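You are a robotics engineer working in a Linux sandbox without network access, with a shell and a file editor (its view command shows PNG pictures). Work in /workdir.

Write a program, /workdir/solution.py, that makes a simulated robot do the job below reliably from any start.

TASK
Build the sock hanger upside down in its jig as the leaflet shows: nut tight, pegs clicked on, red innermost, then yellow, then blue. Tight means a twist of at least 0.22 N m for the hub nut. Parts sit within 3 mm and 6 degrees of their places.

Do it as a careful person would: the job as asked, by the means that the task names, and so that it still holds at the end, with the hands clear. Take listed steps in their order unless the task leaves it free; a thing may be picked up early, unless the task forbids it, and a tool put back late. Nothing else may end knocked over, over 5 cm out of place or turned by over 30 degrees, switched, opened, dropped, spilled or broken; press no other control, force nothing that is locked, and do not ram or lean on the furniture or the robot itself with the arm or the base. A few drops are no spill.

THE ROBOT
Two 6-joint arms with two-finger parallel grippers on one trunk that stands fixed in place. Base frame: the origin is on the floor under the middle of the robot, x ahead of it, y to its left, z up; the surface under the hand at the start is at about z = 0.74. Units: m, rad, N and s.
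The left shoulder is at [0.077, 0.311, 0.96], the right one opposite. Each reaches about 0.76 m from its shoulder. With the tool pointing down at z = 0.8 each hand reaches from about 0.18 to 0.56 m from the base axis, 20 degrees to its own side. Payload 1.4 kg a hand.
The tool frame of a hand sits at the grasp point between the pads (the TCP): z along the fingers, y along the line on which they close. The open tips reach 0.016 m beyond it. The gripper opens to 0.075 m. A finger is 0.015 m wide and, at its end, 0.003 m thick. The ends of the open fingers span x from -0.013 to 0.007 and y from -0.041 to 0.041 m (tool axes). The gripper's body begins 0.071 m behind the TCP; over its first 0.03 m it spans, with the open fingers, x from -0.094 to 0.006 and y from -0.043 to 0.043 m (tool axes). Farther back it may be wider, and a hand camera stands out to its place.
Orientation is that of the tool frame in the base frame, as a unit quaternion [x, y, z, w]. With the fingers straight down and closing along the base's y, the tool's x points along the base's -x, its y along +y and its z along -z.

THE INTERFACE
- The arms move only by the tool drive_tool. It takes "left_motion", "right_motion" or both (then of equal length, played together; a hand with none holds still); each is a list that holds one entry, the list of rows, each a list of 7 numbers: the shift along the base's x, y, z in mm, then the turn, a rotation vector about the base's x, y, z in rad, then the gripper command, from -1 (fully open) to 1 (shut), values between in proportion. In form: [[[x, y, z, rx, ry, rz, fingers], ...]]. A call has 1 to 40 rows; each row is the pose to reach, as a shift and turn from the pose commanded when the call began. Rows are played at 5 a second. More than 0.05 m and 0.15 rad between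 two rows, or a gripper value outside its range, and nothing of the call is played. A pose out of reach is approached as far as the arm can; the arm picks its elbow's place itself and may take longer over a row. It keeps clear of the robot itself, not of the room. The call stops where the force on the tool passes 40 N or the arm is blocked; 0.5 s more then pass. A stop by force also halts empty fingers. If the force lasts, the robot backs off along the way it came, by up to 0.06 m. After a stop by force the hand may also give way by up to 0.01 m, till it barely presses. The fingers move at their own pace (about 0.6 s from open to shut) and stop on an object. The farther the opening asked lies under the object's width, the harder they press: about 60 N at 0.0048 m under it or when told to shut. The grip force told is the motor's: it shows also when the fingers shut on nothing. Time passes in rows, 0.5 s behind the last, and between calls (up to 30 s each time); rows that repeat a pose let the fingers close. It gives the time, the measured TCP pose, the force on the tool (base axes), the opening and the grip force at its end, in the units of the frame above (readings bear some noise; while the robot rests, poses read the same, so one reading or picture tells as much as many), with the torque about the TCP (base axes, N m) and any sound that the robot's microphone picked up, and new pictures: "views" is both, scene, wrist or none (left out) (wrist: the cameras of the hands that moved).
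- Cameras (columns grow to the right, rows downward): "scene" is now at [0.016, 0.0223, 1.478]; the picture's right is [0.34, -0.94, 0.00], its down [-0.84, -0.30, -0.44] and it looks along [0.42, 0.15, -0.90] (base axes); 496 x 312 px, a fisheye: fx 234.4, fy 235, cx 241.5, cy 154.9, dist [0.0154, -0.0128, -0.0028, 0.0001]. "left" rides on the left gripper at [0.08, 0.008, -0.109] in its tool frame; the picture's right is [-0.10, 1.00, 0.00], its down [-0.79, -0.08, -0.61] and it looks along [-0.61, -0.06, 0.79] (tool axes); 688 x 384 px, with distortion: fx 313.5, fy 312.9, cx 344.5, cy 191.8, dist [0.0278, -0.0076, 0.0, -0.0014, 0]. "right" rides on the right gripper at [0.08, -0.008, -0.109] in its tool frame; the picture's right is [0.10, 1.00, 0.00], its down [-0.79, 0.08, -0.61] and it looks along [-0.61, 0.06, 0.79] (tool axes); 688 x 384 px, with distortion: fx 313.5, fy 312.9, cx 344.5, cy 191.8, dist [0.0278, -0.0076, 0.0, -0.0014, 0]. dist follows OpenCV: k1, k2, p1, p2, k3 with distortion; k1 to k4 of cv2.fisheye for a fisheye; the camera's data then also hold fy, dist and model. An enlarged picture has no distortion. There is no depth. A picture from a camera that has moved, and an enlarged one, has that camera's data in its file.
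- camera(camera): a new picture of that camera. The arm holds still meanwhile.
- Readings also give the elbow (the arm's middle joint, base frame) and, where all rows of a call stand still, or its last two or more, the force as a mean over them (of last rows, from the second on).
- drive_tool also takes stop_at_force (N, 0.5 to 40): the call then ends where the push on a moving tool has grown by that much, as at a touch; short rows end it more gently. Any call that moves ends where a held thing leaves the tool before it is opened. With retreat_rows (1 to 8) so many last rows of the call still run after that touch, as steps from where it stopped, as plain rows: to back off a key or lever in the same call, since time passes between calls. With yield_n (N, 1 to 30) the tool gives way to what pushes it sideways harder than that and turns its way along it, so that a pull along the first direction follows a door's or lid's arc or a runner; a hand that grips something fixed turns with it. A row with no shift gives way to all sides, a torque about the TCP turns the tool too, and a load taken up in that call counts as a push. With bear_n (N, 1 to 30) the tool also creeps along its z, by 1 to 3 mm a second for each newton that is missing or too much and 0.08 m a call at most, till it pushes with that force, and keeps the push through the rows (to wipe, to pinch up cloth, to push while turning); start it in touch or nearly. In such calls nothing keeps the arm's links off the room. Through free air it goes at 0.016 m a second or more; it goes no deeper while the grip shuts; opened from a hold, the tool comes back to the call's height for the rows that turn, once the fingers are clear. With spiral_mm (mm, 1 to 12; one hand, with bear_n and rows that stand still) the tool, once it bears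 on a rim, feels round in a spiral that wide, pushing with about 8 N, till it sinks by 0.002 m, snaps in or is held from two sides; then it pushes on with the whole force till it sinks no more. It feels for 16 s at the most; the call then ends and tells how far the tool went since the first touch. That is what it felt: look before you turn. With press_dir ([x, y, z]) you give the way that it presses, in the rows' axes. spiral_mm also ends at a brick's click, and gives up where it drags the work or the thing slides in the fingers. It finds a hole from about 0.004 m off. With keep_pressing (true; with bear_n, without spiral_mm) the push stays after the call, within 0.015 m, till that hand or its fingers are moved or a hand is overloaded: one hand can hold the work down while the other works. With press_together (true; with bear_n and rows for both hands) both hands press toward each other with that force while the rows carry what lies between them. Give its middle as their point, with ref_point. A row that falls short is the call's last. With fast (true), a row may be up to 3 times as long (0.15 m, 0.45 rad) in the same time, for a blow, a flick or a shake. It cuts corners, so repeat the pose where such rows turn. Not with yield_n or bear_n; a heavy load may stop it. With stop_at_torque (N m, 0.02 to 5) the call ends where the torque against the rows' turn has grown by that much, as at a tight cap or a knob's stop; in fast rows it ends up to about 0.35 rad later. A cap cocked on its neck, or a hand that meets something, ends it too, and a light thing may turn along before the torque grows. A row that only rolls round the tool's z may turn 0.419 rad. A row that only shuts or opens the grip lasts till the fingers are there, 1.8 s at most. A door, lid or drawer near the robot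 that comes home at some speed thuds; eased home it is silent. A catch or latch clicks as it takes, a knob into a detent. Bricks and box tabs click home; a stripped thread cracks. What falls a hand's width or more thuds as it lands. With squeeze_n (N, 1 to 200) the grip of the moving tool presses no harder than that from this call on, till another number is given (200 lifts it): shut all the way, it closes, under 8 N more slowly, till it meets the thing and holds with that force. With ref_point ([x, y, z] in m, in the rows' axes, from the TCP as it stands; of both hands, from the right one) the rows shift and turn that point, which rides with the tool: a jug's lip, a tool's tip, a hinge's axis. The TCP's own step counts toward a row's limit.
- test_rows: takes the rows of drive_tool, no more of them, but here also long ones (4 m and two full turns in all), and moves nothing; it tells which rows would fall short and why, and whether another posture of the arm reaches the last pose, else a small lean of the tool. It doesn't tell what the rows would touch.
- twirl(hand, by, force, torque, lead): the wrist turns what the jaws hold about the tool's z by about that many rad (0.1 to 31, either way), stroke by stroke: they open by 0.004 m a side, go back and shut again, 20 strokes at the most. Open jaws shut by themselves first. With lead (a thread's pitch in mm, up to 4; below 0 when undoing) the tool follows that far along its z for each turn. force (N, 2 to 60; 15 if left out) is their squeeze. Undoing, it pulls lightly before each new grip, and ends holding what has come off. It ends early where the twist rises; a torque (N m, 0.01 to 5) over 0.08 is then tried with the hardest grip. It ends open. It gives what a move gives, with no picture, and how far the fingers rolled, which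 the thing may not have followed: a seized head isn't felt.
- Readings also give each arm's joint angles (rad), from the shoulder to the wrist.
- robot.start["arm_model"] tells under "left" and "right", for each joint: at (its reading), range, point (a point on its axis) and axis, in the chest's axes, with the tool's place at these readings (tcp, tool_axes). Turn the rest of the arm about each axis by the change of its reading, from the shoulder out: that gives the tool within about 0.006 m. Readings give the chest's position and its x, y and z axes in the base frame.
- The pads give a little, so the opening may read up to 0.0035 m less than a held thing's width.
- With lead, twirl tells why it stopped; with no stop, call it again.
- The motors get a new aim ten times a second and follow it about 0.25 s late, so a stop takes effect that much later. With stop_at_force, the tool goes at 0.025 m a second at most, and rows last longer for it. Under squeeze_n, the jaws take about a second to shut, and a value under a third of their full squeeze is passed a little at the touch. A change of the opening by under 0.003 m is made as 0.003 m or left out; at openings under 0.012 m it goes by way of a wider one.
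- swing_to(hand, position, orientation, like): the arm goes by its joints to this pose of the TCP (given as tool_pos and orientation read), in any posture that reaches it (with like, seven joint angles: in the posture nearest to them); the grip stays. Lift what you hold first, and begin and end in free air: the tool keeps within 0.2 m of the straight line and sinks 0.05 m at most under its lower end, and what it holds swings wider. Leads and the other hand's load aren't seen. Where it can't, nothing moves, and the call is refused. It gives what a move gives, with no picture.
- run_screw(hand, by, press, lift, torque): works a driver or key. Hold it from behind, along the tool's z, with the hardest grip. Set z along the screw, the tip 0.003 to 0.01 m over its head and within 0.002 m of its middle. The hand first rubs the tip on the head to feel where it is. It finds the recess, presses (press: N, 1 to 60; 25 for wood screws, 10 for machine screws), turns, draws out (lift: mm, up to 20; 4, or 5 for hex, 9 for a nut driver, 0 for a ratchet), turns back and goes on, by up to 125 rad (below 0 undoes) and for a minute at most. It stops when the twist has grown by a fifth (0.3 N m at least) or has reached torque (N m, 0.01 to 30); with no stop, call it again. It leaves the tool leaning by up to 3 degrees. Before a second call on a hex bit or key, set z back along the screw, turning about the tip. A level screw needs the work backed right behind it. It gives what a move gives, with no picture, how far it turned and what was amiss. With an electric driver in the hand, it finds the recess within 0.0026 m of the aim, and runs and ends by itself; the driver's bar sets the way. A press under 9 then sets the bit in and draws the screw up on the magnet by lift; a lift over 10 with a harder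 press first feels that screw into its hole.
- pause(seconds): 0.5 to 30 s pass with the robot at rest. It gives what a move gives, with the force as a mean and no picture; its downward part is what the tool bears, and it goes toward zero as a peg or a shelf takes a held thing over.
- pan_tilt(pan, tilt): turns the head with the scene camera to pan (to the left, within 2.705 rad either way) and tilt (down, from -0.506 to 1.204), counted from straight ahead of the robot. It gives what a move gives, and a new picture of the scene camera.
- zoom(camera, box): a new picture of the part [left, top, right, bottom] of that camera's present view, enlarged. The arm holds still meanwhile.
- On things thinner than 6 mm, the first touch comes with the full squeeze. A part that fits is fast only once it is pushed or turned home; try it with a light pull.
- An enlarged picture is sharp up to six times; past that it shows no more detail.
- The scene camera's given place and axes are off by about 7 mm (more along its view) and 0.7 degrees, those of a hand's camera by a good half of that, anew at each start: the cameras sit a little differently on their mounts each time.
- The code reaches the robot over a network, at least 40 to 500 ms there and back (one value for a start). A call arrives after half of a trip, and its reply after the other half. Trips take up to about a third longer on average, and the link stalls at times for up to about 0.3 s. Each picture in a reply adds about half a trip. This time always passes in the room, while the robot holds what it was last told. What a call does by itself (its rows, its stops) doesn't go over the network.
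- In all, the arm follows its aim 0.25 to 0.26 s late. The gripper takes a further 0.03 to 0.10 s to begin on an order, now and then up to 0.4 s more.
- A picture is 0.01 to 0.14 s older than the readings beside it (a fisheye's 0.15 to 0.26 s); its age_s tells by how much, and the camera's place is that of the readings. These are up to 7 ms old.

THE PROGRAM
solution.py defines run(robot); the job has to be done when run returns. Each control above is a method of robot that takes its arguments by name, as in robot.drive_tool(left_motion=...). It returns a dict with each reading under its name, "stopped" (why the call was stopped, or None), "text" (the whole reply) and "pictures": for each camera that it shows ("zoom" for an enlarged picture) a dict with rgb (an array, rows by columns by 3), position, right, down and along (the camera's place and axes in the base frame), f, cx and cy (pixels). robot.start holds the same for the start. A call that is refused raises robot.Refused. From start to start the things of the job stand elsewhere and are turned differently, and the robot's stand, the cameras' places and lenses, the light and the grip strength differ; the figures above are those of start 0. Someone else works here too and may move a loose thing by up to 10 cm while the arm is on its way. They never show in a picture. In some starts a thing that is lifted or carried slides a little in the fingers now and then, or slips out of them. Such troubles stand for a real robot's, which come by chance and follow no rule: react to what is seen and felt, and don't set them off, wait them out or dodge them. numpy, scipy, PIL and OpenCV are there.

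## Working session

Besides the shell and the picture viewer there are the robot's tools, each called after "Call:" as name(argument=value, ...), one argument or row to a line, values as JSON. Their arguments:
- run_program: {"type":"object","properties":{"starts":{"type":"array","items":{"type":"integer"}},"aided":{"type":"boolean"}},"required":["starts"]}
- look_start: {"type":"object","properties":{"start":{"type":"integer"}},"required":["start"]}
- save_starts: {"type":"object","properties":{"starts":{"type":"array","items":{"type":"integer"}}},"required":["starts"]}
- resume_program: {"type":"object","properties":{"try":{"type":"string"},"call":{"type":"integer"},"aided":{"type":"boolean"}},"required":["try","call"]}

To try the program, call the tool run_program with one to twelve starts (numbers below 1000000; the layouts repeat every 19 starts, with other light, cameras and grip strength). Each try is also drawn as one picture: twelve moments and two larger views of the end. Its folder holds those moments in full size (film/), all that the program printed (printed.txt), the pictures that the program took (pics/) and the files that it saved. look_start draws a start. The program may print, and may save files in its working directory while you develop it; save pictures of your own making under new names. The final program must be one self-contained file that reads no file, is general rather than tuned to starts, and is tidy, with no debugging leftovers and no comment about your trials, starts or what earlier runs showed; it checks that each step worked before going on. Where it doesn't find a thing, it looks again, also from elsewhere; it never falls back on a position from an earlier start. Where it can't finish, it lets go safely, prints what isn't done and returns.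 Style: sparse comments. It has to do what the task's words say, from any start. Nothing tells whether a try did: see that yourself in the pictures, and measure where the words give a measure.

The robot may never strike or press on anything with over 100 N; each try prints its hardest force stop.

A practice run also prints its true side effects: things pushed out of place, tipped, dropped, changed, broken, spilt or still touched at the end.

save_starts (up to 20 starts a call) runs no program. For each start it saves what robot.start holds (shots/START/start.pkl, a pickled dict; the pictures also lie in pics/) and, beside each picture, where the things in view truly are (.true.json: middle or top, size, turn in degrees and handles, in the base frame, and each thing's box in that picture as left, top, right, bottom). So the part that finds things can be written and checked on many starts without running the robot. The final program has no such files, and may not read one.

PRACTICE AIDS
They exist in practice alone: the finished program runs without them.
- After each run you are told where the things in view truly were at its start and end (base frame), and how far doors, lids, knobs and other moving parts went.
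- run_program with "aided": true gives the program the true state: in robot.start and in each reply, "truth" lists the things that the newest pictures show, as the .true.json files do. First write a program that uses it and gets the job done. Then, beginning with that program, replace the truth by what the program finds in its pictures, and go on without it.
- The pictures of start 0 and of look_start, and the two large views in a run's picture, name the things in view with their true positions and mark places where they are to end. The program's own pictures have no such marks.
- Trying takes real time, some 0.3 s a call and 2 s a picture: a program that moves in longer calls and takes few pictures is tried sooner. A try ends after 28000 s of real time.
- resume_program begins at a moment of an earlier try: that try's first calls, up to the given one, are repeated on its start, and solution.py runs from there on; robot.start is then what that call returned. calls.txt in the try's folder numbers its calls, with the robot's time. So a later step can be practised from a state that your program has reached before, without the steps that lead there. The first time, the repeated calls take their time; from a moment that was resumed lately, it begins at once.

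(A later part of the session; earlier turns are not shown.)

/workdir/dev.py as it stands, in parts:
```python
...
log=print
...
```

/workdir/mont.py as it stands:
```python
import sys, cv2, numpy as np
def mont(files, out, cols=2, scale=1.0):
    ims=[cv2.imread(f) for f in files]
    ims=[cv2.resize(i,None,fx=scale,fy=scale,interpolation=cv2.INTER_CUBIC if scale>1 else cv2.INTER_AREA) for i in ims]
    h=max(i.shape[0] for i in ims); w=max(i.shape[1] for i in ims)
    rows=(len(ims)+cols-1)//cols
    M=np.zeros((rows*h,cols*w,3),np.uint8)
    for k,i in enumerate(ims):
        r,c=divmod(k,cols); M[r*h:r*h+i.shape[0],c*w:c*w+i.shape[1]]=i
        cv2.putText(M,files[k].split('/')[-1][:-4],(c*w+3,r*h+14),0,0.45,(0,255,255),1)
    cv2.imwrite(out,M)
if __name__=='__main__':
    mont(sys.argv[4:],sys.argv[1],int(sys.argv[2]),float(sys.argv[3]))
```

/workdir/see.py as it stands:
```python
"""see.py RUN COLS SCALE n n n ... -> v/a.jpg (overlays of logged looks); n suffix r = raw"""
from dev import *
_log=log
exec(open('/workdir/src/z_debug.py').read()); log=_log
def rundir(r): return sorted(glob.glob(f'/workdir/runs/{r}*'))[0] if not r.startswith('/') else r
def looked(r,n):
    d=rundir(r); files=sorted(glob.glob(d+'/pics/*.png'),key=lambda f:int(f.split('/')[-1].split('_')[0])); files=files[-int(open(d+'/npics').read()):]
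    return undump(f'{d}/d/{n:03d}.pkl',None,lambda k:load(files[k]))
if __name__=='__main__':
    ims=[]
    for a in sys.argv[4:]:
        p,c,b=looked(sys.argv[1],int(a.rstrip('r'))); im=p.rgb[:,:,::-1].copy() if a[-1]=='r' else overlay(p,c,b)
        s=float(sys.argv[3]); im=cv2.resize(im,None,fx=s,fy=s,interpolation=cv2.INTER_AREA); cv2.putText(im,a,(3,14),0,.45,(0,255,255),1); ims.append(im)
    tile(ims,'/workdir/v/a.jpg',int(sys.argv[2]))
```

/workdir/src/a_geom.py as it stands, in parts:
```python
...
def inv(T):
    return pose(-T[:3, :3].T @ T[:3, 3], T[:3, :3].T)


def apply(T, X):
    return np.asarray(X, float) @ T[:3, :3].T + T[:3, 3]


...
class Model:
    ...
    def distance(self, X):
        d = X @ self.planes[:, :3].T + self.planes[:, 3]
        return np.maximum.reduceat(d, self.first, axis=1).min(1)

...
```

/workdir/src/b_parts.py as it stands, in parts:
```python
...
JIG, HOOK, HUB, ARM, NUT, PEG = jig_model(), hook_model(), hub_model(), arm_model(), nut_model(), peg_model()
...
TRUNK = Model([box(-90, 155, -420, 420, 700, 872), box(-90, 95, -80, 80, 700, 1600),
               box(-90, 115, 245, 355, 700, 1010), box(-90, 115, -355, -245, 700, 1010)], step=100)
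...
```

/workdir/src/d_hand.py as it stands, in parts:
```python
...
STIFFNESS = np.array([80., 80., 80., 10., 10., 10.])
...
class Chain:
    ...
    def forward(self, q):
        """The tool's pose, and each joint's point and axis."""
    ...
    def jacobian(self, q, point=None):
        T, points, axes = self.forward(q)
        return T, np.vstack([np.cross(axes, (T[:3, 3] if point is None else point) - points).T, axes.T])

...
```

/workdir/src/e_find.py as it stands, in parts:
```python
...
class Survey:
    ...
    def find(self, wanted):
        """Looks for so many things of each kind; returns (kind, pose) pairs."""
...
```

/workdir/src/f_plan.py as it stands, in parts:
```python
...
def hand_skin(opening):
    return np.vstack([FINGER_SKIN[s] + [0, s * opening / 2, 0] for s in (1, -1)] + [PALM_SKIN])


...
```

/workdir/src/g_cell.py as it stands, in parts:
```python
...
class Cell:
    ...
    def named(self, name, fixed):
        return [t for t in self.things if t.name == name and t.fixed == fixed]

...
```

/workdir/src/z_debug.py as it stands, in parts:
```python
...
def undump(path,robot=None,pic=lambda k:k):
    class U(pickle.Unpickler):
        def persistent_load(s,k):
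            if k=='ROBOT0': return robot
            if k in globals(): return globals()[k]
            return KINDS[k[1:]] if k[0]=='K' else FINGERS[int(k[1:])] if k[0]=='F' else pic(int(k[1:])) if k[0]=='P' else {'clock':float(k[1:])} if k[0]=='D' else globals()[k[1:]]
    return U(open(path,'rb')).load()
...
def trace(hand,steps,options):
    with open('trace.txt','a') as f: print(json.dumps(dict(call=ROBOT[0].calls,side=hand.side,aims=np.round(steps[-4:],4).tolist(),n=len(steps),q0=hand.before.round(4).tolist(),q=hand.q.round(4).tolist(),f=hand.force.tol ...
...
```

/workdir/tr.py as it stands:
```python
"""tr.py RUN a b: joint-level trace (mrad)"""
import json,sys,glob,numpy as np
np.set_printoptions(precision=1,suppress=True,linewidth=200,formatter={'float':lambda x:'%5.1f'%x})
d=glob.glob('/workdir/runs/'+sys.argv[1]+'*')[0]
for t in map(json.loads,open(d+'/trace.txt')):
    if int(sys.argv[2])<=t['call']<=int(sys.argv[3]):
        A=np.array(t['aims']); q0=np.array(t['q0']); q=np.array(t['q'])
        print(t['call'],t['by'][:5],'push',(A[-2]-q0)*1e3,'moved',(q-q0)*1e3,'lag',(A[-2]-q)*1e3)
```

```bash
cd /workdir; for d in runs/028_*; do echo "== $d"; grep -E "TROUBLE|DETOUR|RIVAL|SAVED end|STOP|thud" $d/log.txt | cut -c1-150 | awk '{k=$0; sub(/^\[[0-9\/]*\]/,"",k); if(k!=p)print; p=k}' | head -14; echo "missed $(grep -c MISSED $d/log.txt) slid $(grep -c slid $d/log.txt)"; done
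```

```text
== runs/028_start17
[41/14] STOP stopped in row 9 (left hand): the force on the tool passed its limit at 43 N (the readings are from after the stop); the commanded pose i
[42/14] TROUBLE Lost the left arm was stopped on its way
[61/17] TROUBLE Lost the hook is not where it was
[158/35] TROUBLE Trouble a pose is out of reach
[158/35] TROUBLE Trouble there is no place to lay the hook down
[161/35] SAVED end call 161 sim 305.1 real 477 cpu 50
missed 1 slid 5
== runs/028_start18
[167/53] TROUBLE Lost no arm was found
[221/53] SAVED end call 221 sim 396.4 real 607 cpu 70
missed 0 slid 0
== runs/028_start19
[157/48]   RIVAL [ -16.36   -0.04    0.16    0.07   -0.05 -179.98] 0.5571763689821699 0.5419186034160638
[157/48] TROUBLE Trouble an arm lies otherwise than it seemed
[161/50] TROUBLE Lost the arm is not where it was
[192/58] DETOUR arm left 1.2 [271.68  98.96 740.  ] lean 0.0 64
[194/59]   RIVAL [  0.33   0.07   0.51  -0.08   0.06 179.99] 0.713598053213233 0.6417851007834585
[194/59] TROUBLE Trouble an arm lies otherwise than it seemed
[194/59] DETOUR arm left 1.2 [248.4  173.78 740.  ] lean 0.0 92
[350/86] STOP stopped in row 13 (right hand): the torque grew by the amount asked; the commanded pose is now the measured one []
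[786/182] SAVED end call 786 sim 1779.0 real 4232 cpu 148
missed 10 slid 0
== runs/028_start21
[41/14] STOP None ["left hand out of reach, approached as far as the arm can: row 7 (row 7: the arm would meet the robot's body; short by 0.005 m and 
[42/14] TROUBLE Lost the left arm was stopped on its way
[82/23] STOP None ["right hand out of reach, approached as far as the arm can: row 5 (row 5: the arm would meet the robot's body; short by 0.005 m and
[83/23] TROUBLE Lost the right arm was stopped on its way
[96/25] TROUBLE Trouble the hub cannot be taken as planned
[105/27] STOP None ["right hand out of reach, approached as far as the arm can: row 3 (row 3: the arm would meet the robot's body; short by 0.009 m an
[106/27] TROUBLE Lost the right arm was stopped on its way
[120/29] STOP None ["right hand out of reach, approached as far as the arm can: row 3 (row 3: the arm would meet the robot's body; short by 0.008 m an
[121/29] TROUBLE Lost the right arm was stopped on its way
[135/31] STOP None ["right hand out of reach, approached as far as the arm can: row 2 (row 2: the arm would meet the robot's body; short by 0.004 m an
[136/31] TROUBLE Lost the right arm was stopped on its way
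[150/33] STOP None ["right hand out of reach, approached as far as the arm can: row 2 (row 2: the arm would meet the robot's body; short by 0.004 m an
[151/33] TROUBLE Lost the right arm was stopped on its way
[165/35] STOP None ["right hand out of reach, approached as far as the arm can: row 2 (row 2: the arm would meet the robot's body; short by 0.003 m an
missed 0 slid 1
== runs/028_start22
[127/36] TROUBLE Lost the arm did not stay in its place
[484/91] TROUBLE Trouble the arm would not go on
[2473/339] TROUBLE Lost the arm is not where it was
[2634/369] TROUBLE Trouble the arm would not go on
[2735/395] TROUBLE Lost no arm was found
[2739/395] SAVED end call 2739 sim 4121.4 real 11278 cpu 198
missed 102 slid 1
== runs/028_start24
[179/54] DETOUR arm left 1.3 [251.53  86.63 740.  ] lean 0.0 21
[319/80] STOP stopped in row 5 (right hand): the torque grew by the amount asked; the commanded pose is now the measured one []
[482/116]     TEXT drive_tool ['heard: thud', 'stopped in row 6 (right hand): the held thing left the tool; the commanded pose is now the measured one
[482/116] STOP stopped in row 6 (right hand): the held thing left the tool; the commanded pose is now the measured one []
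[483/116] TROUBLE Lost the yellow peg slipped out of the fingers
[508/121] TROUBLE Lost the yellow peg lies where it cannot be taken
[557/121] SAVED end call 557 sim 1290.2 real 2476 cpu 101
missed 0 slid 0
== runs/028_start26
[334/87] STOP stopped in row 22 (right hand): the torque grew by the amount asked; the commanded pose is now the measured one []
[604/151] SAVED end call 604 sim 1317.9 real 2762 cpu 90
missed 1 slid 1
== runs/028_start27
[171/52] DETOUR arm right 2.9 [251.53  86.63 740.  ] lean 0.0 18
[175/53] TROUBLE Trouble the arm cannot be taken as planned
[175/53] DETOUR arm right 2.5 [ 324.21 -295.49  740.  ] lean 8.537736462515939e-07 17
[356/85] STOP stopped in row 19 (right hand): the torque grew by the amount asked; the commanded pose is now the measured one []
[426/100] TROUBLE Trouble a pose is out of reach
[740/171] SAVED end call 740 sim 1658.4 real 3763 cpu 118
missed 2 slid 0
== runs/028_start32
[142/40] STOP None ["left hand out of reach, approached as far as the arm can: row 6 (row 6: the arm would meet the robot's body; short by 0.007 m and
[143/40] TROUBLE Lost the left arm was stopped on its way
[306/62] TROUBLE Trouble a pose is out of reach
[306/62] TROUBLE Trouble there is no place to lay the arm down
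[309/62] SAVED end call 309 sim 524.4 real 779 cpu 44
missed 4 slid 4
== runs/028_start33
[48/16] TROUBLE Trouble a pose is out of reach
[48/16] TROUBLE Trouble there is no place to lay the hook down
[51/16] SAVED end call 51 sim 116.5 real 170 cpu 24
missed 0 slid 1
== runs/028_start34
[194/57] DETOUR arm left 1.5 [263.3  248.74 740.  ] lean 0.0 63
[210/60]     TEXT drive_tool ['heard: thud, thud']
[211/60]     TEXT drive_tool ['heard: thud']
[215/61] TROUBLE Lost the arm is not where it was
[221/61] TROUBLE Lost no arm was found
[246/61] DETOUR arm left 1.8 [348.34 229.35 740.  ] lean 0.0 59
[249/62] TROUBLE Lost the arm is not where it was
[255/62] TROUBLE Lost no arm was found
[268/62] SAVED end call 268 sim 453.4 real 670 cpu 94
missed 0 slid 0
== runs/028_start39
[214/62] TROUBLE Lost the nut is not where it was
[226/64] STOP None ["left hand out of reach, approached as far as the arm can: row 3 (row 3: the arm would meet the robot's body; short by 0.007 m and
[227/64] TROUBLE Lost the left arm was stopped on its way
[239/66] STOP None ["left hand out of reach, approached as far as the arm can: row 3 (row 3: the arm would meet the robot's body; short by 0.006 m and
[240/66] TROUBLE Lost the left arm was stopped on its way
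[249/67] TROUBLE Lost the nut is not where it was
[261/69] STOP None ["left hand out of reach, approached as far as the arm can: row 4 (row 4: the arm would meet the robot's body; short by 0.009 m and
[262/69] TROUBLE Lost the left arm was stopped on its way
[393/88] STOP stopped in row 21 (left hand): the torque grew by the amount asked; the commanded pose is now the measured one []
[703/154] SAVED end call 703 sim 1703.2 real 3571 cpu 111
missed 0 slid 1
```

```bash
cd /workdir
grep -h "robot's body" runs/028_start21/log.txt | grep TEXT | head -2 | cut -c1-600; sed -n '/MOUNT hook/,/\[64/p' runs/028_start17/log.txt | grep -v confirm | cut -c1-200 | head -40; sed -n '/MOUNT hook/,$p' runs/028_start33/log.txt | cut -c1-200 | head -16
```

```text
[41/14]     TEXT drive_tool ["left hand out of reach, approached as far as the arm can: row 7 (row 7: the arm would meet the robot's body; short by 0.005 m and 0.0 rad)"]
[82/23]     TEXT drive_tool ["right hand out of reach, approached as far as the arm can: row 5 (row 5: the arm would meet the robot's body; short by 0.005 m and 0.0 rad)"]
[36/12] MOUNT hook left from [254.96 199.74] to [406.59 -43.59] costs 1.2 0.5 at [ 1.58 -5.88 28.93] tilt 38
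[38/12]   look [ 1.55  0.38  0.54 -0.1  -0.25  0.17] 0.72/62 0.76/343 0 [ 0.41 -2.53  0.01 -0.01 -0.    0.22]
[40/13]   look [ 0.66 -0.14 -0.92 -0.14  0.3   0.02] 0.65/83 0.75/189 0 [ 0.96 -0.53  0.06  0.04  0.02 -0.62]
[41/14]     TEXT drive_tool ['stops so far: 1, the hardest at 43 N', 'stopped in row 9 (left hand): the force on the tool passed its limit at 43 N (the readings are from after the stop); the commanded
[41/14] STOP stopped in row 9 (left hand): the force on the tool passed its limit at 43 N (the readings are from after the stop); the commanded pose is now the measured one []
[42/14]     TEXT swing_to ['stops so far: 1, the hardest at 43 N']
[42/14] TROUBLE Lost the left arm was stopped on its way
[42/14] SAVED 42 call 42 sim 89.0 real 138 cpu 20
[43/14]     TEXT drive_tool ['stops so far: 1, the hardest at 43 N']
[48/14] MOUNT hook left from [256.43 196.72] to [406.59 -43.59] costs 1.3 0.7 at [ 3.04 -5.27 28.93] tilt 38
[49/14]     TEXT swing_to ['stops so far: 1, the hardest at 43 N']
[50/14]     TEXT drive_tool ['stops so far: 1, the hardest at 43 N']
[51/14]   look [ 1.35  1.    0.66 -0.4   0.13  0.47] 0.72/75 0.71/248 0 [ 1.32 -5.72 -0.    0.02  0.    1.84]
[52/15]     TEXT drive_tool ['stops so far: 1, the hardest at 43 N']
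[53/15]   look [ 0.11 -0.21 -0.24 -0.11  0.05 -0.05] 0.65/79 0.64/199 0 [ 1.24 -0.16  0.04  0.03  0.01 -0.19]
[54/16]     TEXT drive_tool ['stops so far: 1, the hardest at 43 N']
[54/16]   down [-16.92 -12.83  -5.49   3.31  -4.72  -1.78]
[55/16]     TEXT drive_tool ['stops so far: 1, the hardest at 43 N']
[56/16]     TEXT drive_tool ['stops so far: 1, the hardest at 43 N']
[57/16]     TEXT drive_tool ['stops so far: 1, the hardest at 43 N']
[58/16]     TEXT drive_tool ['stops so far: 1, the hardest at 43 N']
[59/16]     TEXT drive_tool ['stops so far: 1, the hardest at 43 N']
[60/16]     TEXT drive_tool ['stops so far: 1, the hardest at 43 N']
[61/16]   look [-1.31 -0.8  -0.15  0.01 -0.11 -0.15] 0.36/81 0.51/194 2 [-1.33 -1.06  0.05  0.02  0.01  0.7 ]
[61/17] TROUBLE Lost the hook is not where it was
[61/17] SAVED 61 call 61 sim 127.0 real 190 cpu 26
[62/17]     TEXT drive_tool ['stops so far: 1, the hardest at 43 N']
[63/17]     TEXT drive_tool ['stops so far: 1, the hardest at 43 N']
[68/17]   found hook [260.2  175.25] yaw 28 lean 80 score 0.90
[68/17] MOUNT hook left from [260.2  175.25] to [406.59 -43.59] costs 1.3 0.9 at [ 3.54 -6.12 28.07] tilt 45
[69/17]     TEXT swing_to ['stops so far: 1, the hardest at 43 N']
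[70/17]     TEXT drive_tool ['stops so far: 1, the hardest at 43 N']
[71/17]   look [ 0.79  0.54  0.03 -0.16  0.06  0.18] 0.69/81 0.73/256 0 [ 0.08 -1.87 -0.02  0.02  0.01 -0.  ]
[72/18]     TEXT drive_tool ['stops so far: 1, the hardest at 43 N']
[73/18]   look [ 0.09 -0.05 -0.05 -0.01 -0.03  0.05] 0.66/94 0.65/182 0 [1.03 0.33 0.01 0.02 0.01 0.13]
[74/19]     TEXT drive_tool ['stops so far: 1, the hardest at 43 N']
[74/19]   down [ 0.49 -1.58  0.97  0.8  -0.37 -0.57]
[75/19]     TEXT drive_tool ['stops so far: 1, the hardest at 43 N']
[76/19]     TEXT drive_tool ['stops so far: 1, the hardest at 43 N']
[77/19]   look [-0.26 -0.14  0.36 -0.03 -0.23  0.  ] 0.29/67 0.62/116 2 [-0.67 -1.08  0.07  0.02  0.    0.68]
[36/12] MOUNT hook left from [337.19 177.81] to [428.03  -0.78] costs 1.2 0.3 at [-1.58 -5.88 28.93] tilt 38
[38/12]   look [ 2.27 -0.5  -0.24 -0.15 -0.08  0.19] 0.69/73 0.80/357 0 [ 0.07 -1.3   0.    0.   -0.    0.27]
[40/13]   look [-0.43 -1.32 -0.72  0.16 -0.13 -0.12] 0.74/73 0.78/428 0 [-0.18  0.38 -0.02  0.   -0.    0.19]
[41/14]   down [ 1.2  -4.01  0.43  0.49  0.08 -0.75]
[44/14]   look [-0.49  0.58 -0.61 -0.07  0.11  0.01] 0.59/54 0.82/214 2 [ 0.87 -1.13  0.14  0.03  0.01 -0.54]
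[44/15]   at grasp [ 0.19 -0.45 -1.14 -0.86 -0.44 -0.18] 2
[45/15]   gripped 7.0 [-0.01 -0.    1.22  0.    0.5   0.  ]
[48/15]     slid? 24 0.53 0.44
[48/15]   look [ 2.11  0.99 -0.07 -0.18 -0.04  0.18] 0.80/365 0.56/51 2
[48/16]     held [-2.98  0.78 -1.73  2.7  -0.55 88.52] sd [0.33 0.36 2.94 0.76 0.5  1.9 ]
[48/16] TROUBLE Trouble a pose is out of reach
[48/16] SAVED 48 call 48 sim 113.4 real 161 cpu 23
[48/16] TROUBLE Trouble there is no place to lay the hook down
[48/16] SAVED 48 call 48 sim 113.4 real 162 cpu 23
[48/16] TROUBLE Trouble there is no place to lay the hook down
[48/16] SAVED 48 call 48 sim 113.4 real 162 cpu 23
```

```bash
cd /workdir && python3 see.py 028_start33 2 1 15 16 && cp v/a.jpg v/b.jpg && python3 see.py 028_start17 2 1 14 17 && python3 mont.py v/c.jpg 1 1 v/b.jpg v/a.jpg; python3 tr.py 028_start17 41 41;  python3 tr.py 028_start17 54 60; grep -E '"call": (41|54|55|60),' runs/028_start17/trace.txt | python3 -c "
import sys,json
for l in sys.stdin: t=json.loads(l); print(t['call'],t['q'],t['f'],t['tq'])"
```

```text
41 follo push [ 22.5 172.0  28.7 -206.0  24.6  -0.6] moved [ -4.4  68.6   2.8 -71.4 -57.7  14.2] lag [ 26.9 103.4  25.9 -134.6  82.3 -14.8]
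54 follo push [  1.5 159.2  11.4 -165.1 -28.0 -24.9] moved [-15.9 103.2 -10.7 -82.3 -106.7   0.4] lag [ 17.4  56.0  22.1 -82.8  78.7 -25.3]
55 align push [ 21.2  65.0  -3.5 -62.0 111.1 -42.9] moved [  0.2  10.7 -10.2  10.9  -5.1  -3.9] lag [ 21.0  54.3   6.7 -72.9 116.2 -39.0]
56 align push [ 21.3  63.2  -3.4 -58.0 116.9 -49.8] moved [  0.9   8.5  -8.4  12.0  -5.9 -11.3] lag [ 20.4  54.7   5.0 -70.0 122.8 -38.5]
57 align push [ 21.1  62.7  -3.4 -58.0 123.1 -49.1] moved [  0.8  10.3 -11.0  14.2  -4.2  -6.3] lag [ 20.3  52.4   7.6 -72.2 127.3 -42.8]
58 align push [ 26.2   0.0  51.5 -117.2 139.8  24.1] moved [  3.1 -20.5  28.7 -48.9   1.6  28.0] lag [ 23.1  20.5  22.8 -68.3 138.2  -3.9]
59 align push [ 18.5  61.2  -3.4 -58.1 131.9 -54.7] moved [  0.2   7.1  -5.9   6.8  -4.3  -6.3] lag [ 18.3  54.1   2.5 -64.9 136.2 -48.4]
60 align push [ 19.5  61.1  -3.5 -54.1 137.1 -57.7] moved [ -0.1   4.6  -4.3   5.3  -4.4  -5.8] lag [ 19.6  56.5   0.8 -59.4 141.5 -51.9]
41 [-0.0284, 0.1643, 2.7415, 0.0957, 0.7313, -0.949] [-0.4, 1.4, 6.1] [0.15, -0.27, 0.04]
54 [-0.0704, 0.3754, 2.5632, 0.2666, 0.6037, -0.9055] [-1.3, 4.8, 13.7] [0.08, -0.15, -0.02]
55 [-0.0702, 0.3861, 2.553, 0.2775, 0.5986, -0.9094] [-3.5, 0.7, 13.9] [0.08, -0.15, 0.08]
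60 [-0.0653, 0.3961, 2.5521, 0.2669, 0.5814, -0.9111] [-1.3, 2.2, 9.7] [0.05, -0.26, 0.02]
```

View /workdir/v/c.jpg

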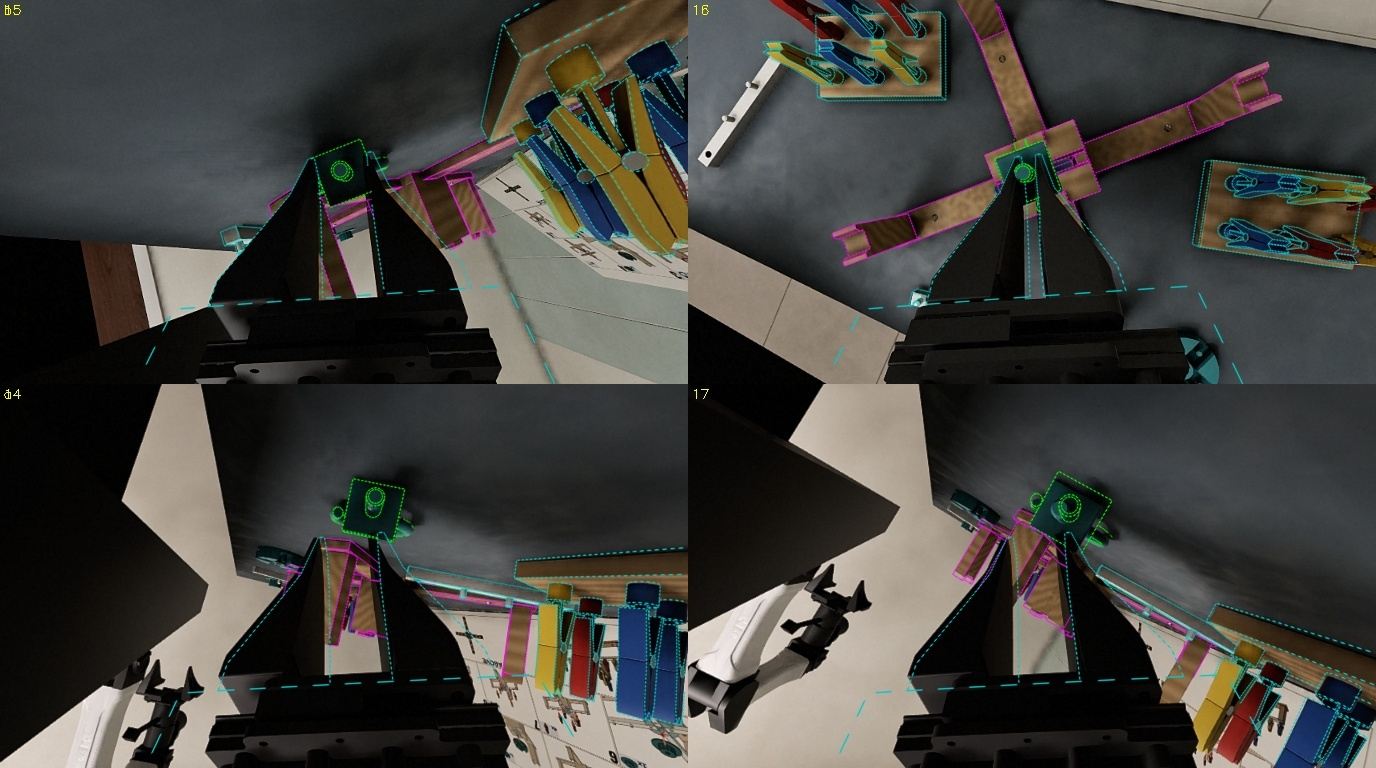

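```bash
cd /workdir && cat > /tmp/a.py <<'E'
import sys,re; sys.path.insert(0,'/workdir')
from see import *
np.set_printoptions(precision=0)
for r,calls in (('17',[54,60]),('21',None),('39',None),('32',None)):
    d=f'/workdir/runs/028_start{r}'; job=undump(d+'/state_end.pkl'); T={t['call']:t for t in map(json.loads,open(d+'/trace.txt'))}
    if calls is None: calls=[int(re.match(r'\[(\d+)',l)[1]) for l in open(d+'/log.txt') if 'STOP' in l and 'body' in l][:4]
    for c in calls:
        t=T[c]; h=job.hands[t['side']=='right']; q=np.array(t['q']); tool,P,A=h.chain.forward(q)
        S=hand_skin(t['op']); X=apply(tool,S); dist=TRUNK.distance(X); k=dist.argmin()
        print(r,c,t['side'],'tcp',tool[:3,3]*1e3,'z',tool[:3,2]*100,'x',tool[:3,0]*100,'near %.0f'%(dist[k]*1e3),S[k]*1e3,X[k]*1e3,'P3-5',*(P[3:]*1e3), 'q',q*100)
print(apply(inv(tool),P[3:])*1e3, A[3:]@tool[:3,:3]*100)
tool,P,A=h.chain.forward(np.array([0,0,np.pi/2,0,np.pi/2,0])); print(P*1e3,A*100,tool[:3]*[100,100,100,1e3])
E
python3 /tmp/a.py
```

```text
17 54 left tcp [253. 196. 783.] z [  2. -82. -57.] x [-69.  40. -61.] near 13 [  96.  -22. -126.] [168. 329. 808.] P3-5 [284. 316. 978.] [319. 318. 901.] [280. 286. 884.] q [ -7.  38. 256.  27.  60. -91.]
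17 60 left tcp [254. 193. 783.] z [  1. -84. -55.] x [-69.  39. -61.] near 15 [  96.  -22. -126.] [170. 327. 805.] P3-5 [287. 315. 975.] [321. 317. 898.] [282. 285. 882.] q [ -7.  40. 255.  27.  58. -91.]
21 41 left tcp [205. 142. 777.] z [ -6. -75. -66.] x [  8.  66. -75.] near 4 [-67. -45. -62.] [159. 149. 867.] P3-5 [190. 247. 990.] [247. 223. 932.] [210. 211. 896.] q [  39.    9.  290.  -18.   78. -115.]
21 82 right tcp [268. -72. 808.] z [ -4.  11. -99.] x [ 64. -76. -11.] near 9 [-92.  62. -60.] [164. -49. 876.] P3-5 [ 244.  -61. 1052.] [270. -26. 981.] [245. -53. 943.] q [  92.   33.  216.   59.  147. -135.]
21 105 right tcp [227. -43. 781.] z [-43.  54. -73.] x [ 50. -52. -69.] near 5 [-89.  61. -51.] [158. -64. 877.] P3-5 [ 275. -111. 1006.] [306. -83. 934.] [262. -90. 907.] q [  72.   41.  228.   40.   81. -158.]
21 120 right tcp [227. -44. 785.] z [-43.  54. -72.] x [ 50. -52. -69.] near 6 [-85.  60. -51.] [161. -66. 878.] P3-5 [ 275. -112. 1010.] [306. -84. 938.] [261. -91. 911.] q [  72.   40.  228.   42.   81. -158.]
39 226 left tcp [ 291. -136.  806.] z [ 37. -15. -92.] x [-90.  18. -39.] near 7 [  96.  -16. -106.] [ 162. -119.  867.] P3-5 [ 259.  -98. 1047.] [ 286. -152.  988.] [ 282. -124.  944.] q [111.  81. 138.  63. 184.  86.]
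39 239 left tcp [ 290. -131.  819.] z [ 43. -29. -86.] x [-77.  38. -51.] near 7 [  96.  -22. -126.] [152. -77. 879.] P3-5 [ 238.  -68. 1049.] [ 268. -130. 1002.] [ 268. -109.  953.] q [112.  68. 162.  37. 183.  58.]
39 261 left tcp [ 293. -137.  781.] z [ 26.  -6. -96.] x [-96.  -6. -26.] near 12 [  96.   22. -126.] [ 167. -113.  877.] P3-5 [ 286. -113. 1026.] [ 311. -159.  960.] [ 301. -127.  919.] q [107.  95. 122.  79. 177. 110.]
32 142 left tcp [ 210. -296.  782.] z [-49. -59. -64.] x [ 46.  46. -76.] near 11 [-89. -38. -51.] [ 166. -281.  882.] P3-5 [ 257. -183.  987.] [ 284. -249.  942.] [ 254. -238.  900.] q [118. 129.  70.  63.  83. -93.]
[[ -84.  -30. -221.]
 [ -67.   32. -166.]
 [ -44.   -0. -131.]] [[  59.   44.  -67.]
 [ -59.   80.   -0.]
 [   0.    0. -100.]]
[[  60.  300.  919.]
 [  80.  300.  960.]
 [  80.  300. 1224.]
 [ 325.  300. 1284.]
 [ 399.  300. 1324.]
 [ 434.  300. 1284.]] [[   0.    0. -100.]
 [  -0.  100.    0.]
 [  -0.  100.   -0.]
 [  -0.  100.   -0.]
 [  -0.   -0.  100.]
 [-100.   -0.   -0.]] [[   0.   -0.  100.  565.]
 [  -0.  100.    0.  300.]
 [-100.   -0.    0. 1240.]]
```

```bash
cd /workdir && cat > /tmp/a.py <<'E'
import sys,re; sys.path.insert(0,'/workdir')
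from see import *
np.set_printoptions(precision=1)
d=f'/workdir/runs/028_start17'; job=undump(d+'/state_61.pkl'); T={t['call']:t for t in map(json.loads,open(d+'/trace.txt'))}
h=job.hands[0]; t=T[60]; q=np.array(t['q']); lag=np.array(t['aims'][-2])-q
tau=STIFFNESS*(lag-np.sign(lag)*np.array([7,24,0,15,14,14])*1e-3); w=1/np.array([.3,.8,1.4,.06,.1,.05])
tool=h.chain.forward(q)[0]; res=[]
for p in hand_skin(.024):
    J=h.chain.jacobian(q,apply(tool,p))[1][:3].T
    F=np.linalg.lstsq(J*w[:,None],tau*w,rcond=None)[0]; res.append((np.linalg.norm((J@F-tau)*w),p*1e3,-F))
res.sort(key=lambda r:r[0])
for r in res[:40:5]: print(*r)
print(min((r for r in res if r[1][0]>60),key=lambda r:r[0]))
hook=job.named('hook',False)[0]; X=apply(inv(hook.T)@h.tool(q),hand_skin(.024)); k=HOOK.distance(X).argmin(); print(HOOK.distance(X)[k]*1e3,X[k]*1e3,hand_skin(.024)[k]*1e3, h.tool(q)[:3]*[100,100,100,1e3])
print(h.x[:6]*1e3,h.x[30:]*1e3)
print(apply(h.tool(q),[[.096,-.022,-.126],[.096,.022,-.126],[.096,-.022,-.094],[.096,.022,-.094]])*1e3)
E
python3 /tmp/a.py; python3 see.py 028_start17 1 1.6 17r
```

```text
1.0188700290593777 [  6.  -15.2   8.2] [ 1.5  4.5 13.9]
1.0454778654238641 [ -2.4 -18.4  -4.9] [ 1.4  4.5 14.2]
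1.0567366024968785 [-18.  -27.6 -30.7] [ 1.4  4.5 14.5]
1.0740058709950069 [  5.9 -14.8  16. ] [ 1.3  4.7 13.6]
1.0861553764089638 [  3.8 -12.1   2.4] [ 1.4  4.5 14.4]
1.1004458874241876 [-15.6 -28.5 -32.9] [ 1.7  4.4 14.5]
1.1351411046808573 [-24.9 -29.8 -51. ] [ 1.6  4.4 15.4]
1.1486048535604896 [-24.9 -28.7 -51. ] [ 1.5  4.4 15.5]
(np.float64(8.387108880249638), array([ 96.,  22., -94.]), array([-1. , -6.8,  0.5]))
0.36164889165913194 [ 10.  -13.9   5.2] [-2.3 15.2 13.4] [[-67.6  73.7   1.5 253.6]
 [ 40.5  38.8 -82.7 203.3]
 [-61.6 -55.3 -56.1 783. ]]
[  2.5  14.8 -17.4  11.7  16.8 -18.6] [ 3.   9.1  1.1  6.7 -9.4 -3.1]
[[170.6 337.9 806.8]
 [203.1 355.  782.5]
 [171.1 311.5 788.8]
 [203.5 328.6 764.5]]
```

View /workdir/v/a.jpg

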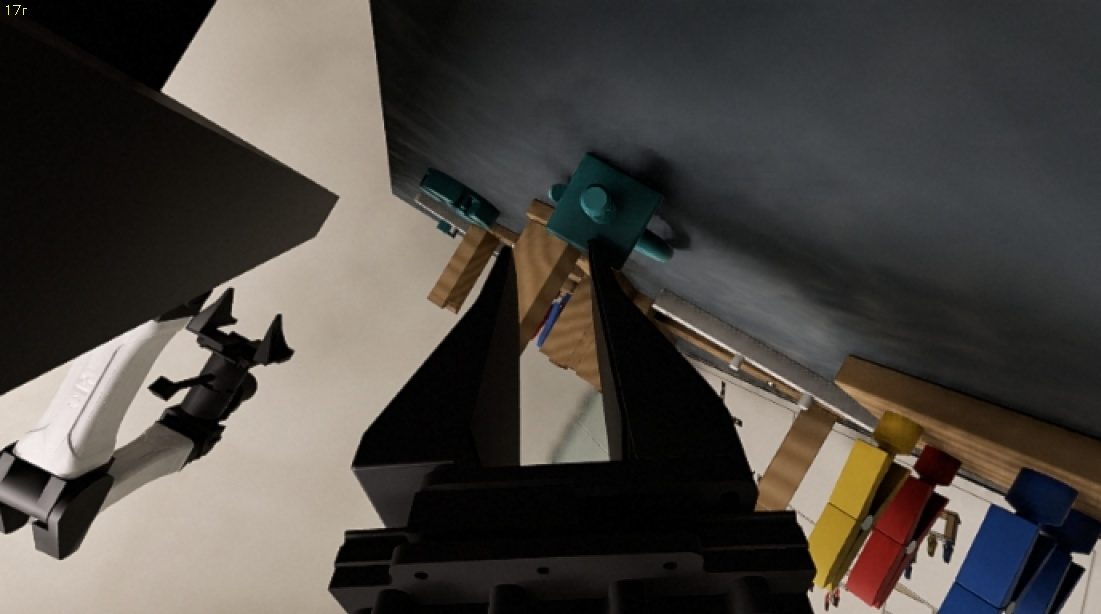

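```bash
cd /workdir && cat > st.py <<'E'
"""st.py RUNPREFIX: statistics of the logs by part"""
import sys,re,glob,numpy as np,collections
np.set_printoptions(precision=1,suppress=True,linewidth=200)
S=collections.defaultdict(list); N=collections.Counter()
vec=lambda s:np.array(s.split(),float)
for f in glob.glob(f'/workdir/runs/{sys.argv[1]}*/log.txt'):
    name=None
    for l in open(f):
        c=int(re.match(r'\[(\d+)',l)[1]) if l[0]=='[' else 0
        if f.endswith('028_start22/log.txt') and c>127: break
        l=l[l.find(']')+1:].strip(); B=re.findall(r'\[([-\d. e+]+)\]',l)
        if l.startswith(('MOUNT','DETOUR')): name=l.split()[1]; name='peg' if name in('red','yellow','blue') else name; N[name]+=1
        elif l.startswith('MISSED'): N[name+' missed']+=1
        elif l.startswith(('down','at grasp','sunk','held','PLACED')) and B: S[l.split()[0],name].append(vec(B[0]))
        if l.startswith('PLACED'): S['match',name].append([100*float(l.split(']')[1].split()[0])])
print(dict(N))
for k in sorted(S):
    A=np.array(S[k]); print(*k,len(A),'med',np.median(A,0),'p90',np.percentile(np.abs(A),90,axis=0),'max',np.abs(A).max(0),*(['min',A.min()] if k[0]=='match' else []))
E
python3 st.py 028; sed -n '/^\[11[0-9]\//,/^\[13[0-9]\//p' runs/028_start22/log.txt | cut -c1-170 | tail -12
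```

```text
{'hook': 17, 'hook missed': 1, 'hub': 20, 'arm': 40, 'nut': 10, 'peg': 57, 'peg missed': 12, 'arm missed': 5}
PLACED arm 28 med [ 0.2 -0.1 -0.1  0.1  0.2  0. ] p90 [1.3 0.9 0.9 0.6 0.6 0.3] max [1.8 1.2 1.8 1.1 0.8 0.6]
PLACED hook 10 med [-0.2  0.2  1.8 -0.   0.4  0.2] p90 [0.5 0.8 2.3 0.8 2.5 0.9] max [0.8 0.8 2.8 1.9 2.5 1. ]
PLACED hub 9 med [-0.9  0.4 -0.2  0.1  0.1 -0.1] p90 [1.9 1.1 0.3 0.2 0.3 0.3] max [2.2 1.3 0.4 0.2 0.3 0.3]
PLACED nut 5 med [ 0.  -0.6 -0.1 -0.1 -0.  -0.8] p90 [0.6 0.7 0.8 0.3 0.2 1.2] max [0.8 0.7 1.  0.3 0.2 1.4]
at arm 37 med [-0.2  0.2  0.1 -0.  -0.1  0.1] p90 [2.4 1.6 1.7 0.5 0.5 0.5] max [3.7 2.9 4.  0.7 0.8 0.6]
at hook 14 med [ 0.8 -0.6 -0.4 -0.3  0.1 -0.2] p90 [3.4 2.9 1.6 0.7 0.5 0.8] max [4.6 3.2 1.9 0.9 0.5 0.8]
at hub 9 med [-0.4 -0.3  0.1  0.  -0.1 -0.1] p90 [1.5 1.4 1.  0.4 0.6 0.3] max [1.9 2.2 1.3 0.8 0.8 0.4]
at nut 5 med [ 0.3 -0.2 -0.1  0.   0.1  0.1] p90 [1.  0.6 0.9 0.2 0.2 0.2] max [1.  0.7 1.  0.2 0.3 0.2]
at peg 57 med [ 0.3  0.2 -0.4  0.  -0.1 -0.2] p90 [1.3 1.1 1.4 0.4 0.5 0.6] max [2.  1.9 2.1 0.5 0.8 0.9]
down arm 33 med [-0.2  0.  -0.8  0.  -0.1 -0. ] p90 [2.2 1.8 2.5 0.4 0.4 0.3] max [4.2 3.  3.5 0.5 0.6 0.5]
down hook 15 med [ 0.6 -1.6 -0.2  0.4  0.1 -0.3] p90 [11.6  6.2  1.7  1.3  3.   0.9] max [18.9 12.8  5.5  3.3  4.7  1.8]
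down hub 9 med [ 1.2 -0.4  0.5  0.1  0.1  0.1] p90 [2.1 2.2 1.4 0.5 0.4 0.3] max [2.3 3.2 1.6 0.5 0.7 0.5]
down nut 5 med [-0.9  0.1  0.1  0.  -0.   0.1] p90 [1.  1.  0.7 0.2 0.2 0.2] max [1.1 1.1 0.8 0.2 0.2 0.2]
down peg 57 med [ 0.1  0.3 -0.6 -0.1 -0.1 -0.2] p90 [1.7 2.1 1.7 0.4 0.3 0.6] max [2.6 2.9 3.  0.5 0.5 0.8]
held arm 74 med [ 0. -0.  0.  0.  0.  0.] p90 [0.7 0.1 0.8 0.2 0.7 0.2] max [10.2  0.4  3.3  0.7 19.7  0.8]
held hook 26 med [-0.1 -0.2  0.4 -0.1  0.  -0. ] p90 [1.3 1.6 1.9 5.2 1.8 2.5] max [ 3.   7.5 15.7 24.1  6.7 88.5]
held hub 18 med [-0.   0.   0.1  0.  -0.1  0. ] p90 [0.4 0.4 0.3 0.2 0.3 0.3] max [0.4 0.4 0.3 0.5 0.3 0.3]
held nut 10 med [ 0.   0.1  0.1  0.   0.  -0. ] p90 [0.1 0.8 0.4 0.6 0.2 0.1] max [0.1 2.  0.6 1.4 0.2 0.1]
held peg 137 med [ 0.  -0.   0.2 -0.2 -0.   0. ] p90 [0.8 0.6 0.6 0.7 0.8 0.3] max [1.3 4.8 0.9 6.1 1.2 0.5]
match arm 28 med [78.] p90 [84.3] max [86.] min 31.0
match hook 10 med [70.5] p90 [75.] max [75.] min 62.0
match hub 9 med [77.] p90 [80.4] max [82.] min 71.0
match nut 5 med [73.] p90 [78.] max [78.] min 67.0
sunk arm 33 med [ 0.1  0.1  7.4  0.1 -0.3 -0.1] p90 [ 3.3  1.4 11.7  1.3  1.8  0.3] max [ 7.6  3.9 17.   2.1  2.8  0.3]
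sunk hook 11 med [ 0.6 -0.3 60.4  0.3 -0.3  0.1] p90 [ 1.5  1.6 63.1  0.7  1.   0.4] max [ 3.6 18.2 78.   2.2  1.5  2.3]
sunk hub 9 med [-0.8  0.4 24.1  0.5  0.8 -0.2] p90 [ 1.1  2.  26.   1.4  1.3  0.3] max [ 1.2  2.4 28.8  1.8  1.4  0.4]
sunk nut 5 med [ 0.5 -0.2 10.4  0.6 -1.   0.1] p90 [ 0.6  0.3 11.9  0.7  1.5  1.5] max [ 0.6  0.3 12.6  0.8  1.5  2.3]
sunk peg 67 med [0.  0.3 7.2 0.2 0.5 0. ] p90 [0.9 1.  9.  0.8 1.2 0.7] max [ 2.6  1.9 10.8  1.3  2.   1.1]
[119/34]   aim [ 1.48 -0.81 -3.57 -0.21  0.55 -0.01] -> [ 0.44 -0.89  0.34 -0.04 -0.2   0.07] 10
[120/34]   sunk [ 0.08 -1.37  9.63 -0.58 -0.22  0.13] [-8.6 -7.1  1. ]
[121/34]   pressed 2 [-0.92  0.22  3.4  -0.18  0.29  0.14] [3.8 2.9 0.6]
[122/34]   pressed 3 [-0.15 -0.63 -0.2   0.01 -0.01  0.11] [9.5 9.3 4. ]
[127/34]   look [-1.07 -0.82  0.28  0.04 -0.06 -0.38] 0.31/315 0.37/146 11 [ 0.06 -0.4  -0.95 -0.49  0.73  0.3 ]
[127/36]   PLACED arm [ 0.06 -0.4  -0.95 -0.49  0.73  0.3 ] 0.31 315 TRUE [0.52, -0.05, 0.837] yaw -48.0 tilt 0 mine [526.2 -56.7 836.5]
[127/36] TROUBLE Lost the arm did not stay in its place
[127/36] SAVED 127 call 127 sim 245.6 real 373 cpu 30
[133/36]   confirm rack 1.06 [ 0.07 -0.11  0.   -0.02 -0.    0.02]
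```

```bash
cd /workdir && python3 see.py 028_start22 2 1 35 36 36r 34; grep -E "look|jig|fingers" runs/028_start22/log.txt | head -28 | cut -c1-110 | awk '{printf "%s %s ", $1,$2; for(i=3;i<=NF;i++) if($i ~ /\//) printf "%s ",$i; print ""}' | tr '\n' ';'
```

```text
[2/0] fingers ;[4/1] fingers ;[8/2] fingers ;[10/3] fingers ;[17/4] found ;[20/4] jig ;[22/5] jig ;[24/6] jig ;[26/7] jig ;[30/8] jig ;[32/9] jig ;[34/10] jig ;[36/11] jig ;[38/12] look 0.67/43 0.76/412 ;[41/13] look 0.65/51 0.77/240 ;[45/14] look 0.79/372 0.66/58 ;[49/15] look 0.84/724 0.71/207 ;[58/17] look 0.62/158 0.79/853 ;[63/19] look 0.78/205 0.74/296 ;[65/20] look 0.78/260 0.70/214 ;[68/21] look 0.75/265 0.66/151 ;[73/22] look 0.53/258 0.71/977 0.79/563 ;[76/24] look 0.47/139 0.72/728 0.81/844 ;[94/26] look 0.80/875 0.70/704 ;[96/28] look 0.77/59 0.00/0 ;[98/29] look 0.75/120 0.00/0 ;[101/30] look 0.76/165 0.00/0 ;[105/31] look 0.00/0 0.73/29 0.75/153 ;
```

View /workdir/v/a.jpg

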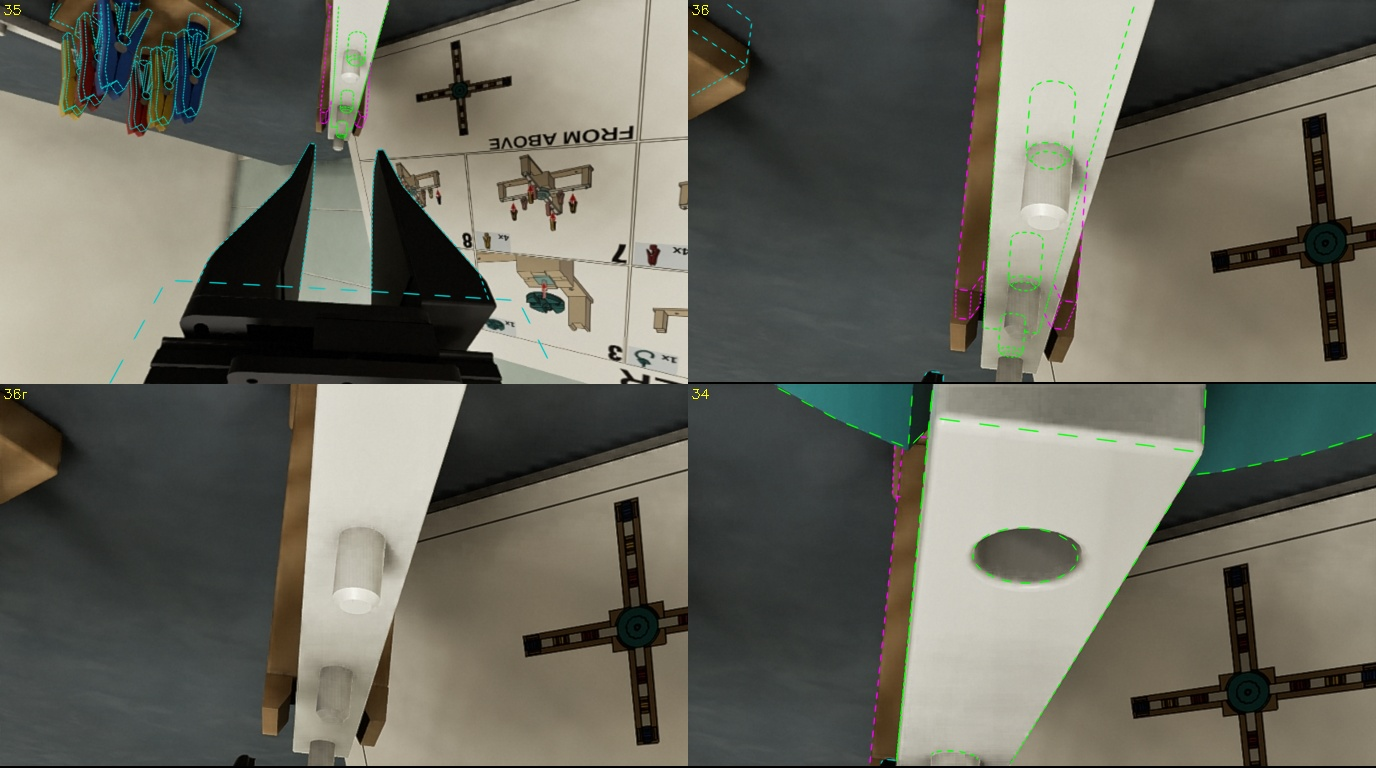

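```bash
cd /workdir && sed -n '/^\[63\//,/^\[120\//p' runs/028_start22/log.txt | cut -c1-170 | grep -v held; python3 see.py 028_start22 2 .8 32 33 30 25; python3 tr.py 028_start22 123 127;  grep -E '"call": (105|119|125),' runs/028_start22/trace.txt | python3 -c "
import sys,json
for l in sys.stdin: t=json.loads(l); print(t['call'],t['q'],t['f'],t['tq'])"
```

```text
[63/19]   look [-0.79  0.96 -0.23 -0.18 -0.27 -0.34] 0.78/205 0.74/296 0 [ 0.73 -0.2   0.01 -0.01  0.    0.25]
[65/20]   look [ 0.23 -0.33  0.04 -0.02  0.02  0.02] 0.78/260 0.70/214 0 [-0.   -0.1   0.   -0.06  0.   -0.05]
[66/21]   down [ 1.52  3.22  1.57 -0.5   0.09  0.45]
[68/21]   look [-0.94  0.74 -0.94 -0.06 -0.27 -0.22] 0.75/265 0.66/151 0 [ 0.26 -0.07 -0.03 -0.08  0.    0.03]
[68/22]   at grasp [-0.58 -2.17 -1.3   0.79 -0.32  0.06] 1
[69/22]   gripped 62.1 [ 0.62  0.    1.31 -0.    0.32 -0.  ]
[73/22]   look [ 0.25 -0.08 -0.15  0.22  0.05 -0.05] 0.53/258 0.71/977 0.79/563 2 [-1.03  0.1  -0.05 -0.04 -0.05 -0.01]
[74/24]   aim [-9.78  1.66 35.16  0.53 -0.18  0.99] -> [-0.39  0.25  1.28  0.28 -0.1  -0.3 ] 0
[76/24]   look [-0.32 -0.25  0.46  0.05 -0.1   0.02] 0.47/139 0.72/728 0.81/844 2 [ 0.13  0.13 -0.    0.02  0.02  0.02]
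[86/26]   aim [-0.59 -0.14  2.83  0.32 -0.24 -0.27] -> [ 0.28 -0.13 -0.12  0.44 -0.12 -0.05] 10
[87/26]   sunk [-0.81 -0.33 24.84  0.4   0.78 -0.21] [-6.6 -6.  -0.7]
[88/26]   pressed 2 [-2.19 -0.1  12.29  0.32  0.72 -0.17] [9.3 8.6 0.2]
[89/26]   pressed 3 [-1.58  0.05 -1.49  0.18  0.18 -0.13] [3.  2.7 5. ]
[94/26]   look [-0.06  0.64 -0.25 -0.02  0.01  0.06] 0.80/875 0.70/704 0 [-0.87 -0.37 -0.2   0.09  0.2  -0.15]
[94/28]   PLACED hub [-0.87 -0.37 -0.2   0.09  0.2  -0.15] 0.8 875 TRUE [0.459, 0.017, 0.83] yaw -49.0 tilt 0 mine [466.9  11.  830.4]
[94/28] SAVED 94 call 94 sim 187.3 real 279 cpu 24
[94/28] MOUNT arm right from [ 511.44 -441.95] to [526.35 -56.48] costs 1.7 1.7 at [10.81  0.   17.19] tilt 45
[96/28]   look [ 0.03  0.07  0.09 -0.03  0.01 -0.  ] 0.77/59 0.00/0 0 [-0.81 -2.38  0.    0.    0.01 -0.12]
[98/29]   look [-0.21 -0.03 -0.36  0.02 -0.02 -0.02] 0.75/120 0.00/0 0 [ 0.44  0.3  -0.01 -0.   -0.01  0.06]
[99/30]   down [-1.99 -0.5   0.24 -0.03 -0.38 -0.17]
[101/30]   look [ 0.25 -0.24  0.21  0.05  0.02  0.04] 0.76/165 0.00/0 0 [-0.76 -0.3   0.02 -0.   -0.02 -0.  ]
[101/31]   at grasp [-1.28  0.62  0.84 -0.08 -0.06  0.27] 1
[102/31]   gripped 13.1 [ 1.33 -0.   -0.87  0.    0.06 -0.  ]
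[105/31]   look [ 0.09 -0.13 -0.12  0.    0.02 -0.01] 0.00/0 0.73/29 0.75/153 0 [0. 0. 0. 0. 0. 0.]
[107/32]   aim [-3.41 -9.19 18.38 -1.1   0.64  0.52] -> [-0.02  0.13 -5.74 -0.86  0.33  0.09] 1
[109/32]   look [-0.9   0.28  0.96  0.07 -0.14 -0.06] 0.74/49 0.74/87 0.81/330 0 [ 0.02  0.12 -0.01  0.01  0.    0.09]
[119/34]   aim [ 1.48 -0.81 -3.57 -0.21  0.55 -0.01] -> [ 0.44 -0.89  0.34 -0.04 -0.2   0.07] 10
[120/34]   sunk [ 0.08 -1.37  9.63 -0.58 -0.22  0.13] [-8.6 -7.1  1. ]
123 relax push [  0.3  -0.6  -2.5  -3.0   0.9   1.3] moved [  1.1   3.4  -7.3   4.2   0.1   0.5] lag [ -0.8  -4.0   4.8  -7.2   0.8   0.8]
124 set_g push [ -0.8  -4.0   4.8  -7.2   0.8   0.8] moved [  0.1   0.3  -1.4   0.7   0.8  -0.9] lag [ -0.9  -4.3   6.2  -7.9   0.0   1.7]
125 follo push [ -0.1  69.4 -252.9 201.1   0.9   0.8] moved [  4.3  49.4 -242.6 185.0   3.9   3.4] lag [ -4.4  20.0 -10.3  16.1  -3.0  -2.6]
119 [0.6229, 1.1778, 0.5512, 1.3598, 2.3371, 1.4314] [6.0, 4.0, 1.1] [-0.08, 0.09, -0.01]
125 [0.6287, 1.212, 0.3943, 1.4726, 2.3389, 1.4361] [2.4, 3.7, 0.9] [-0.01, 0.0, -0.05]
```

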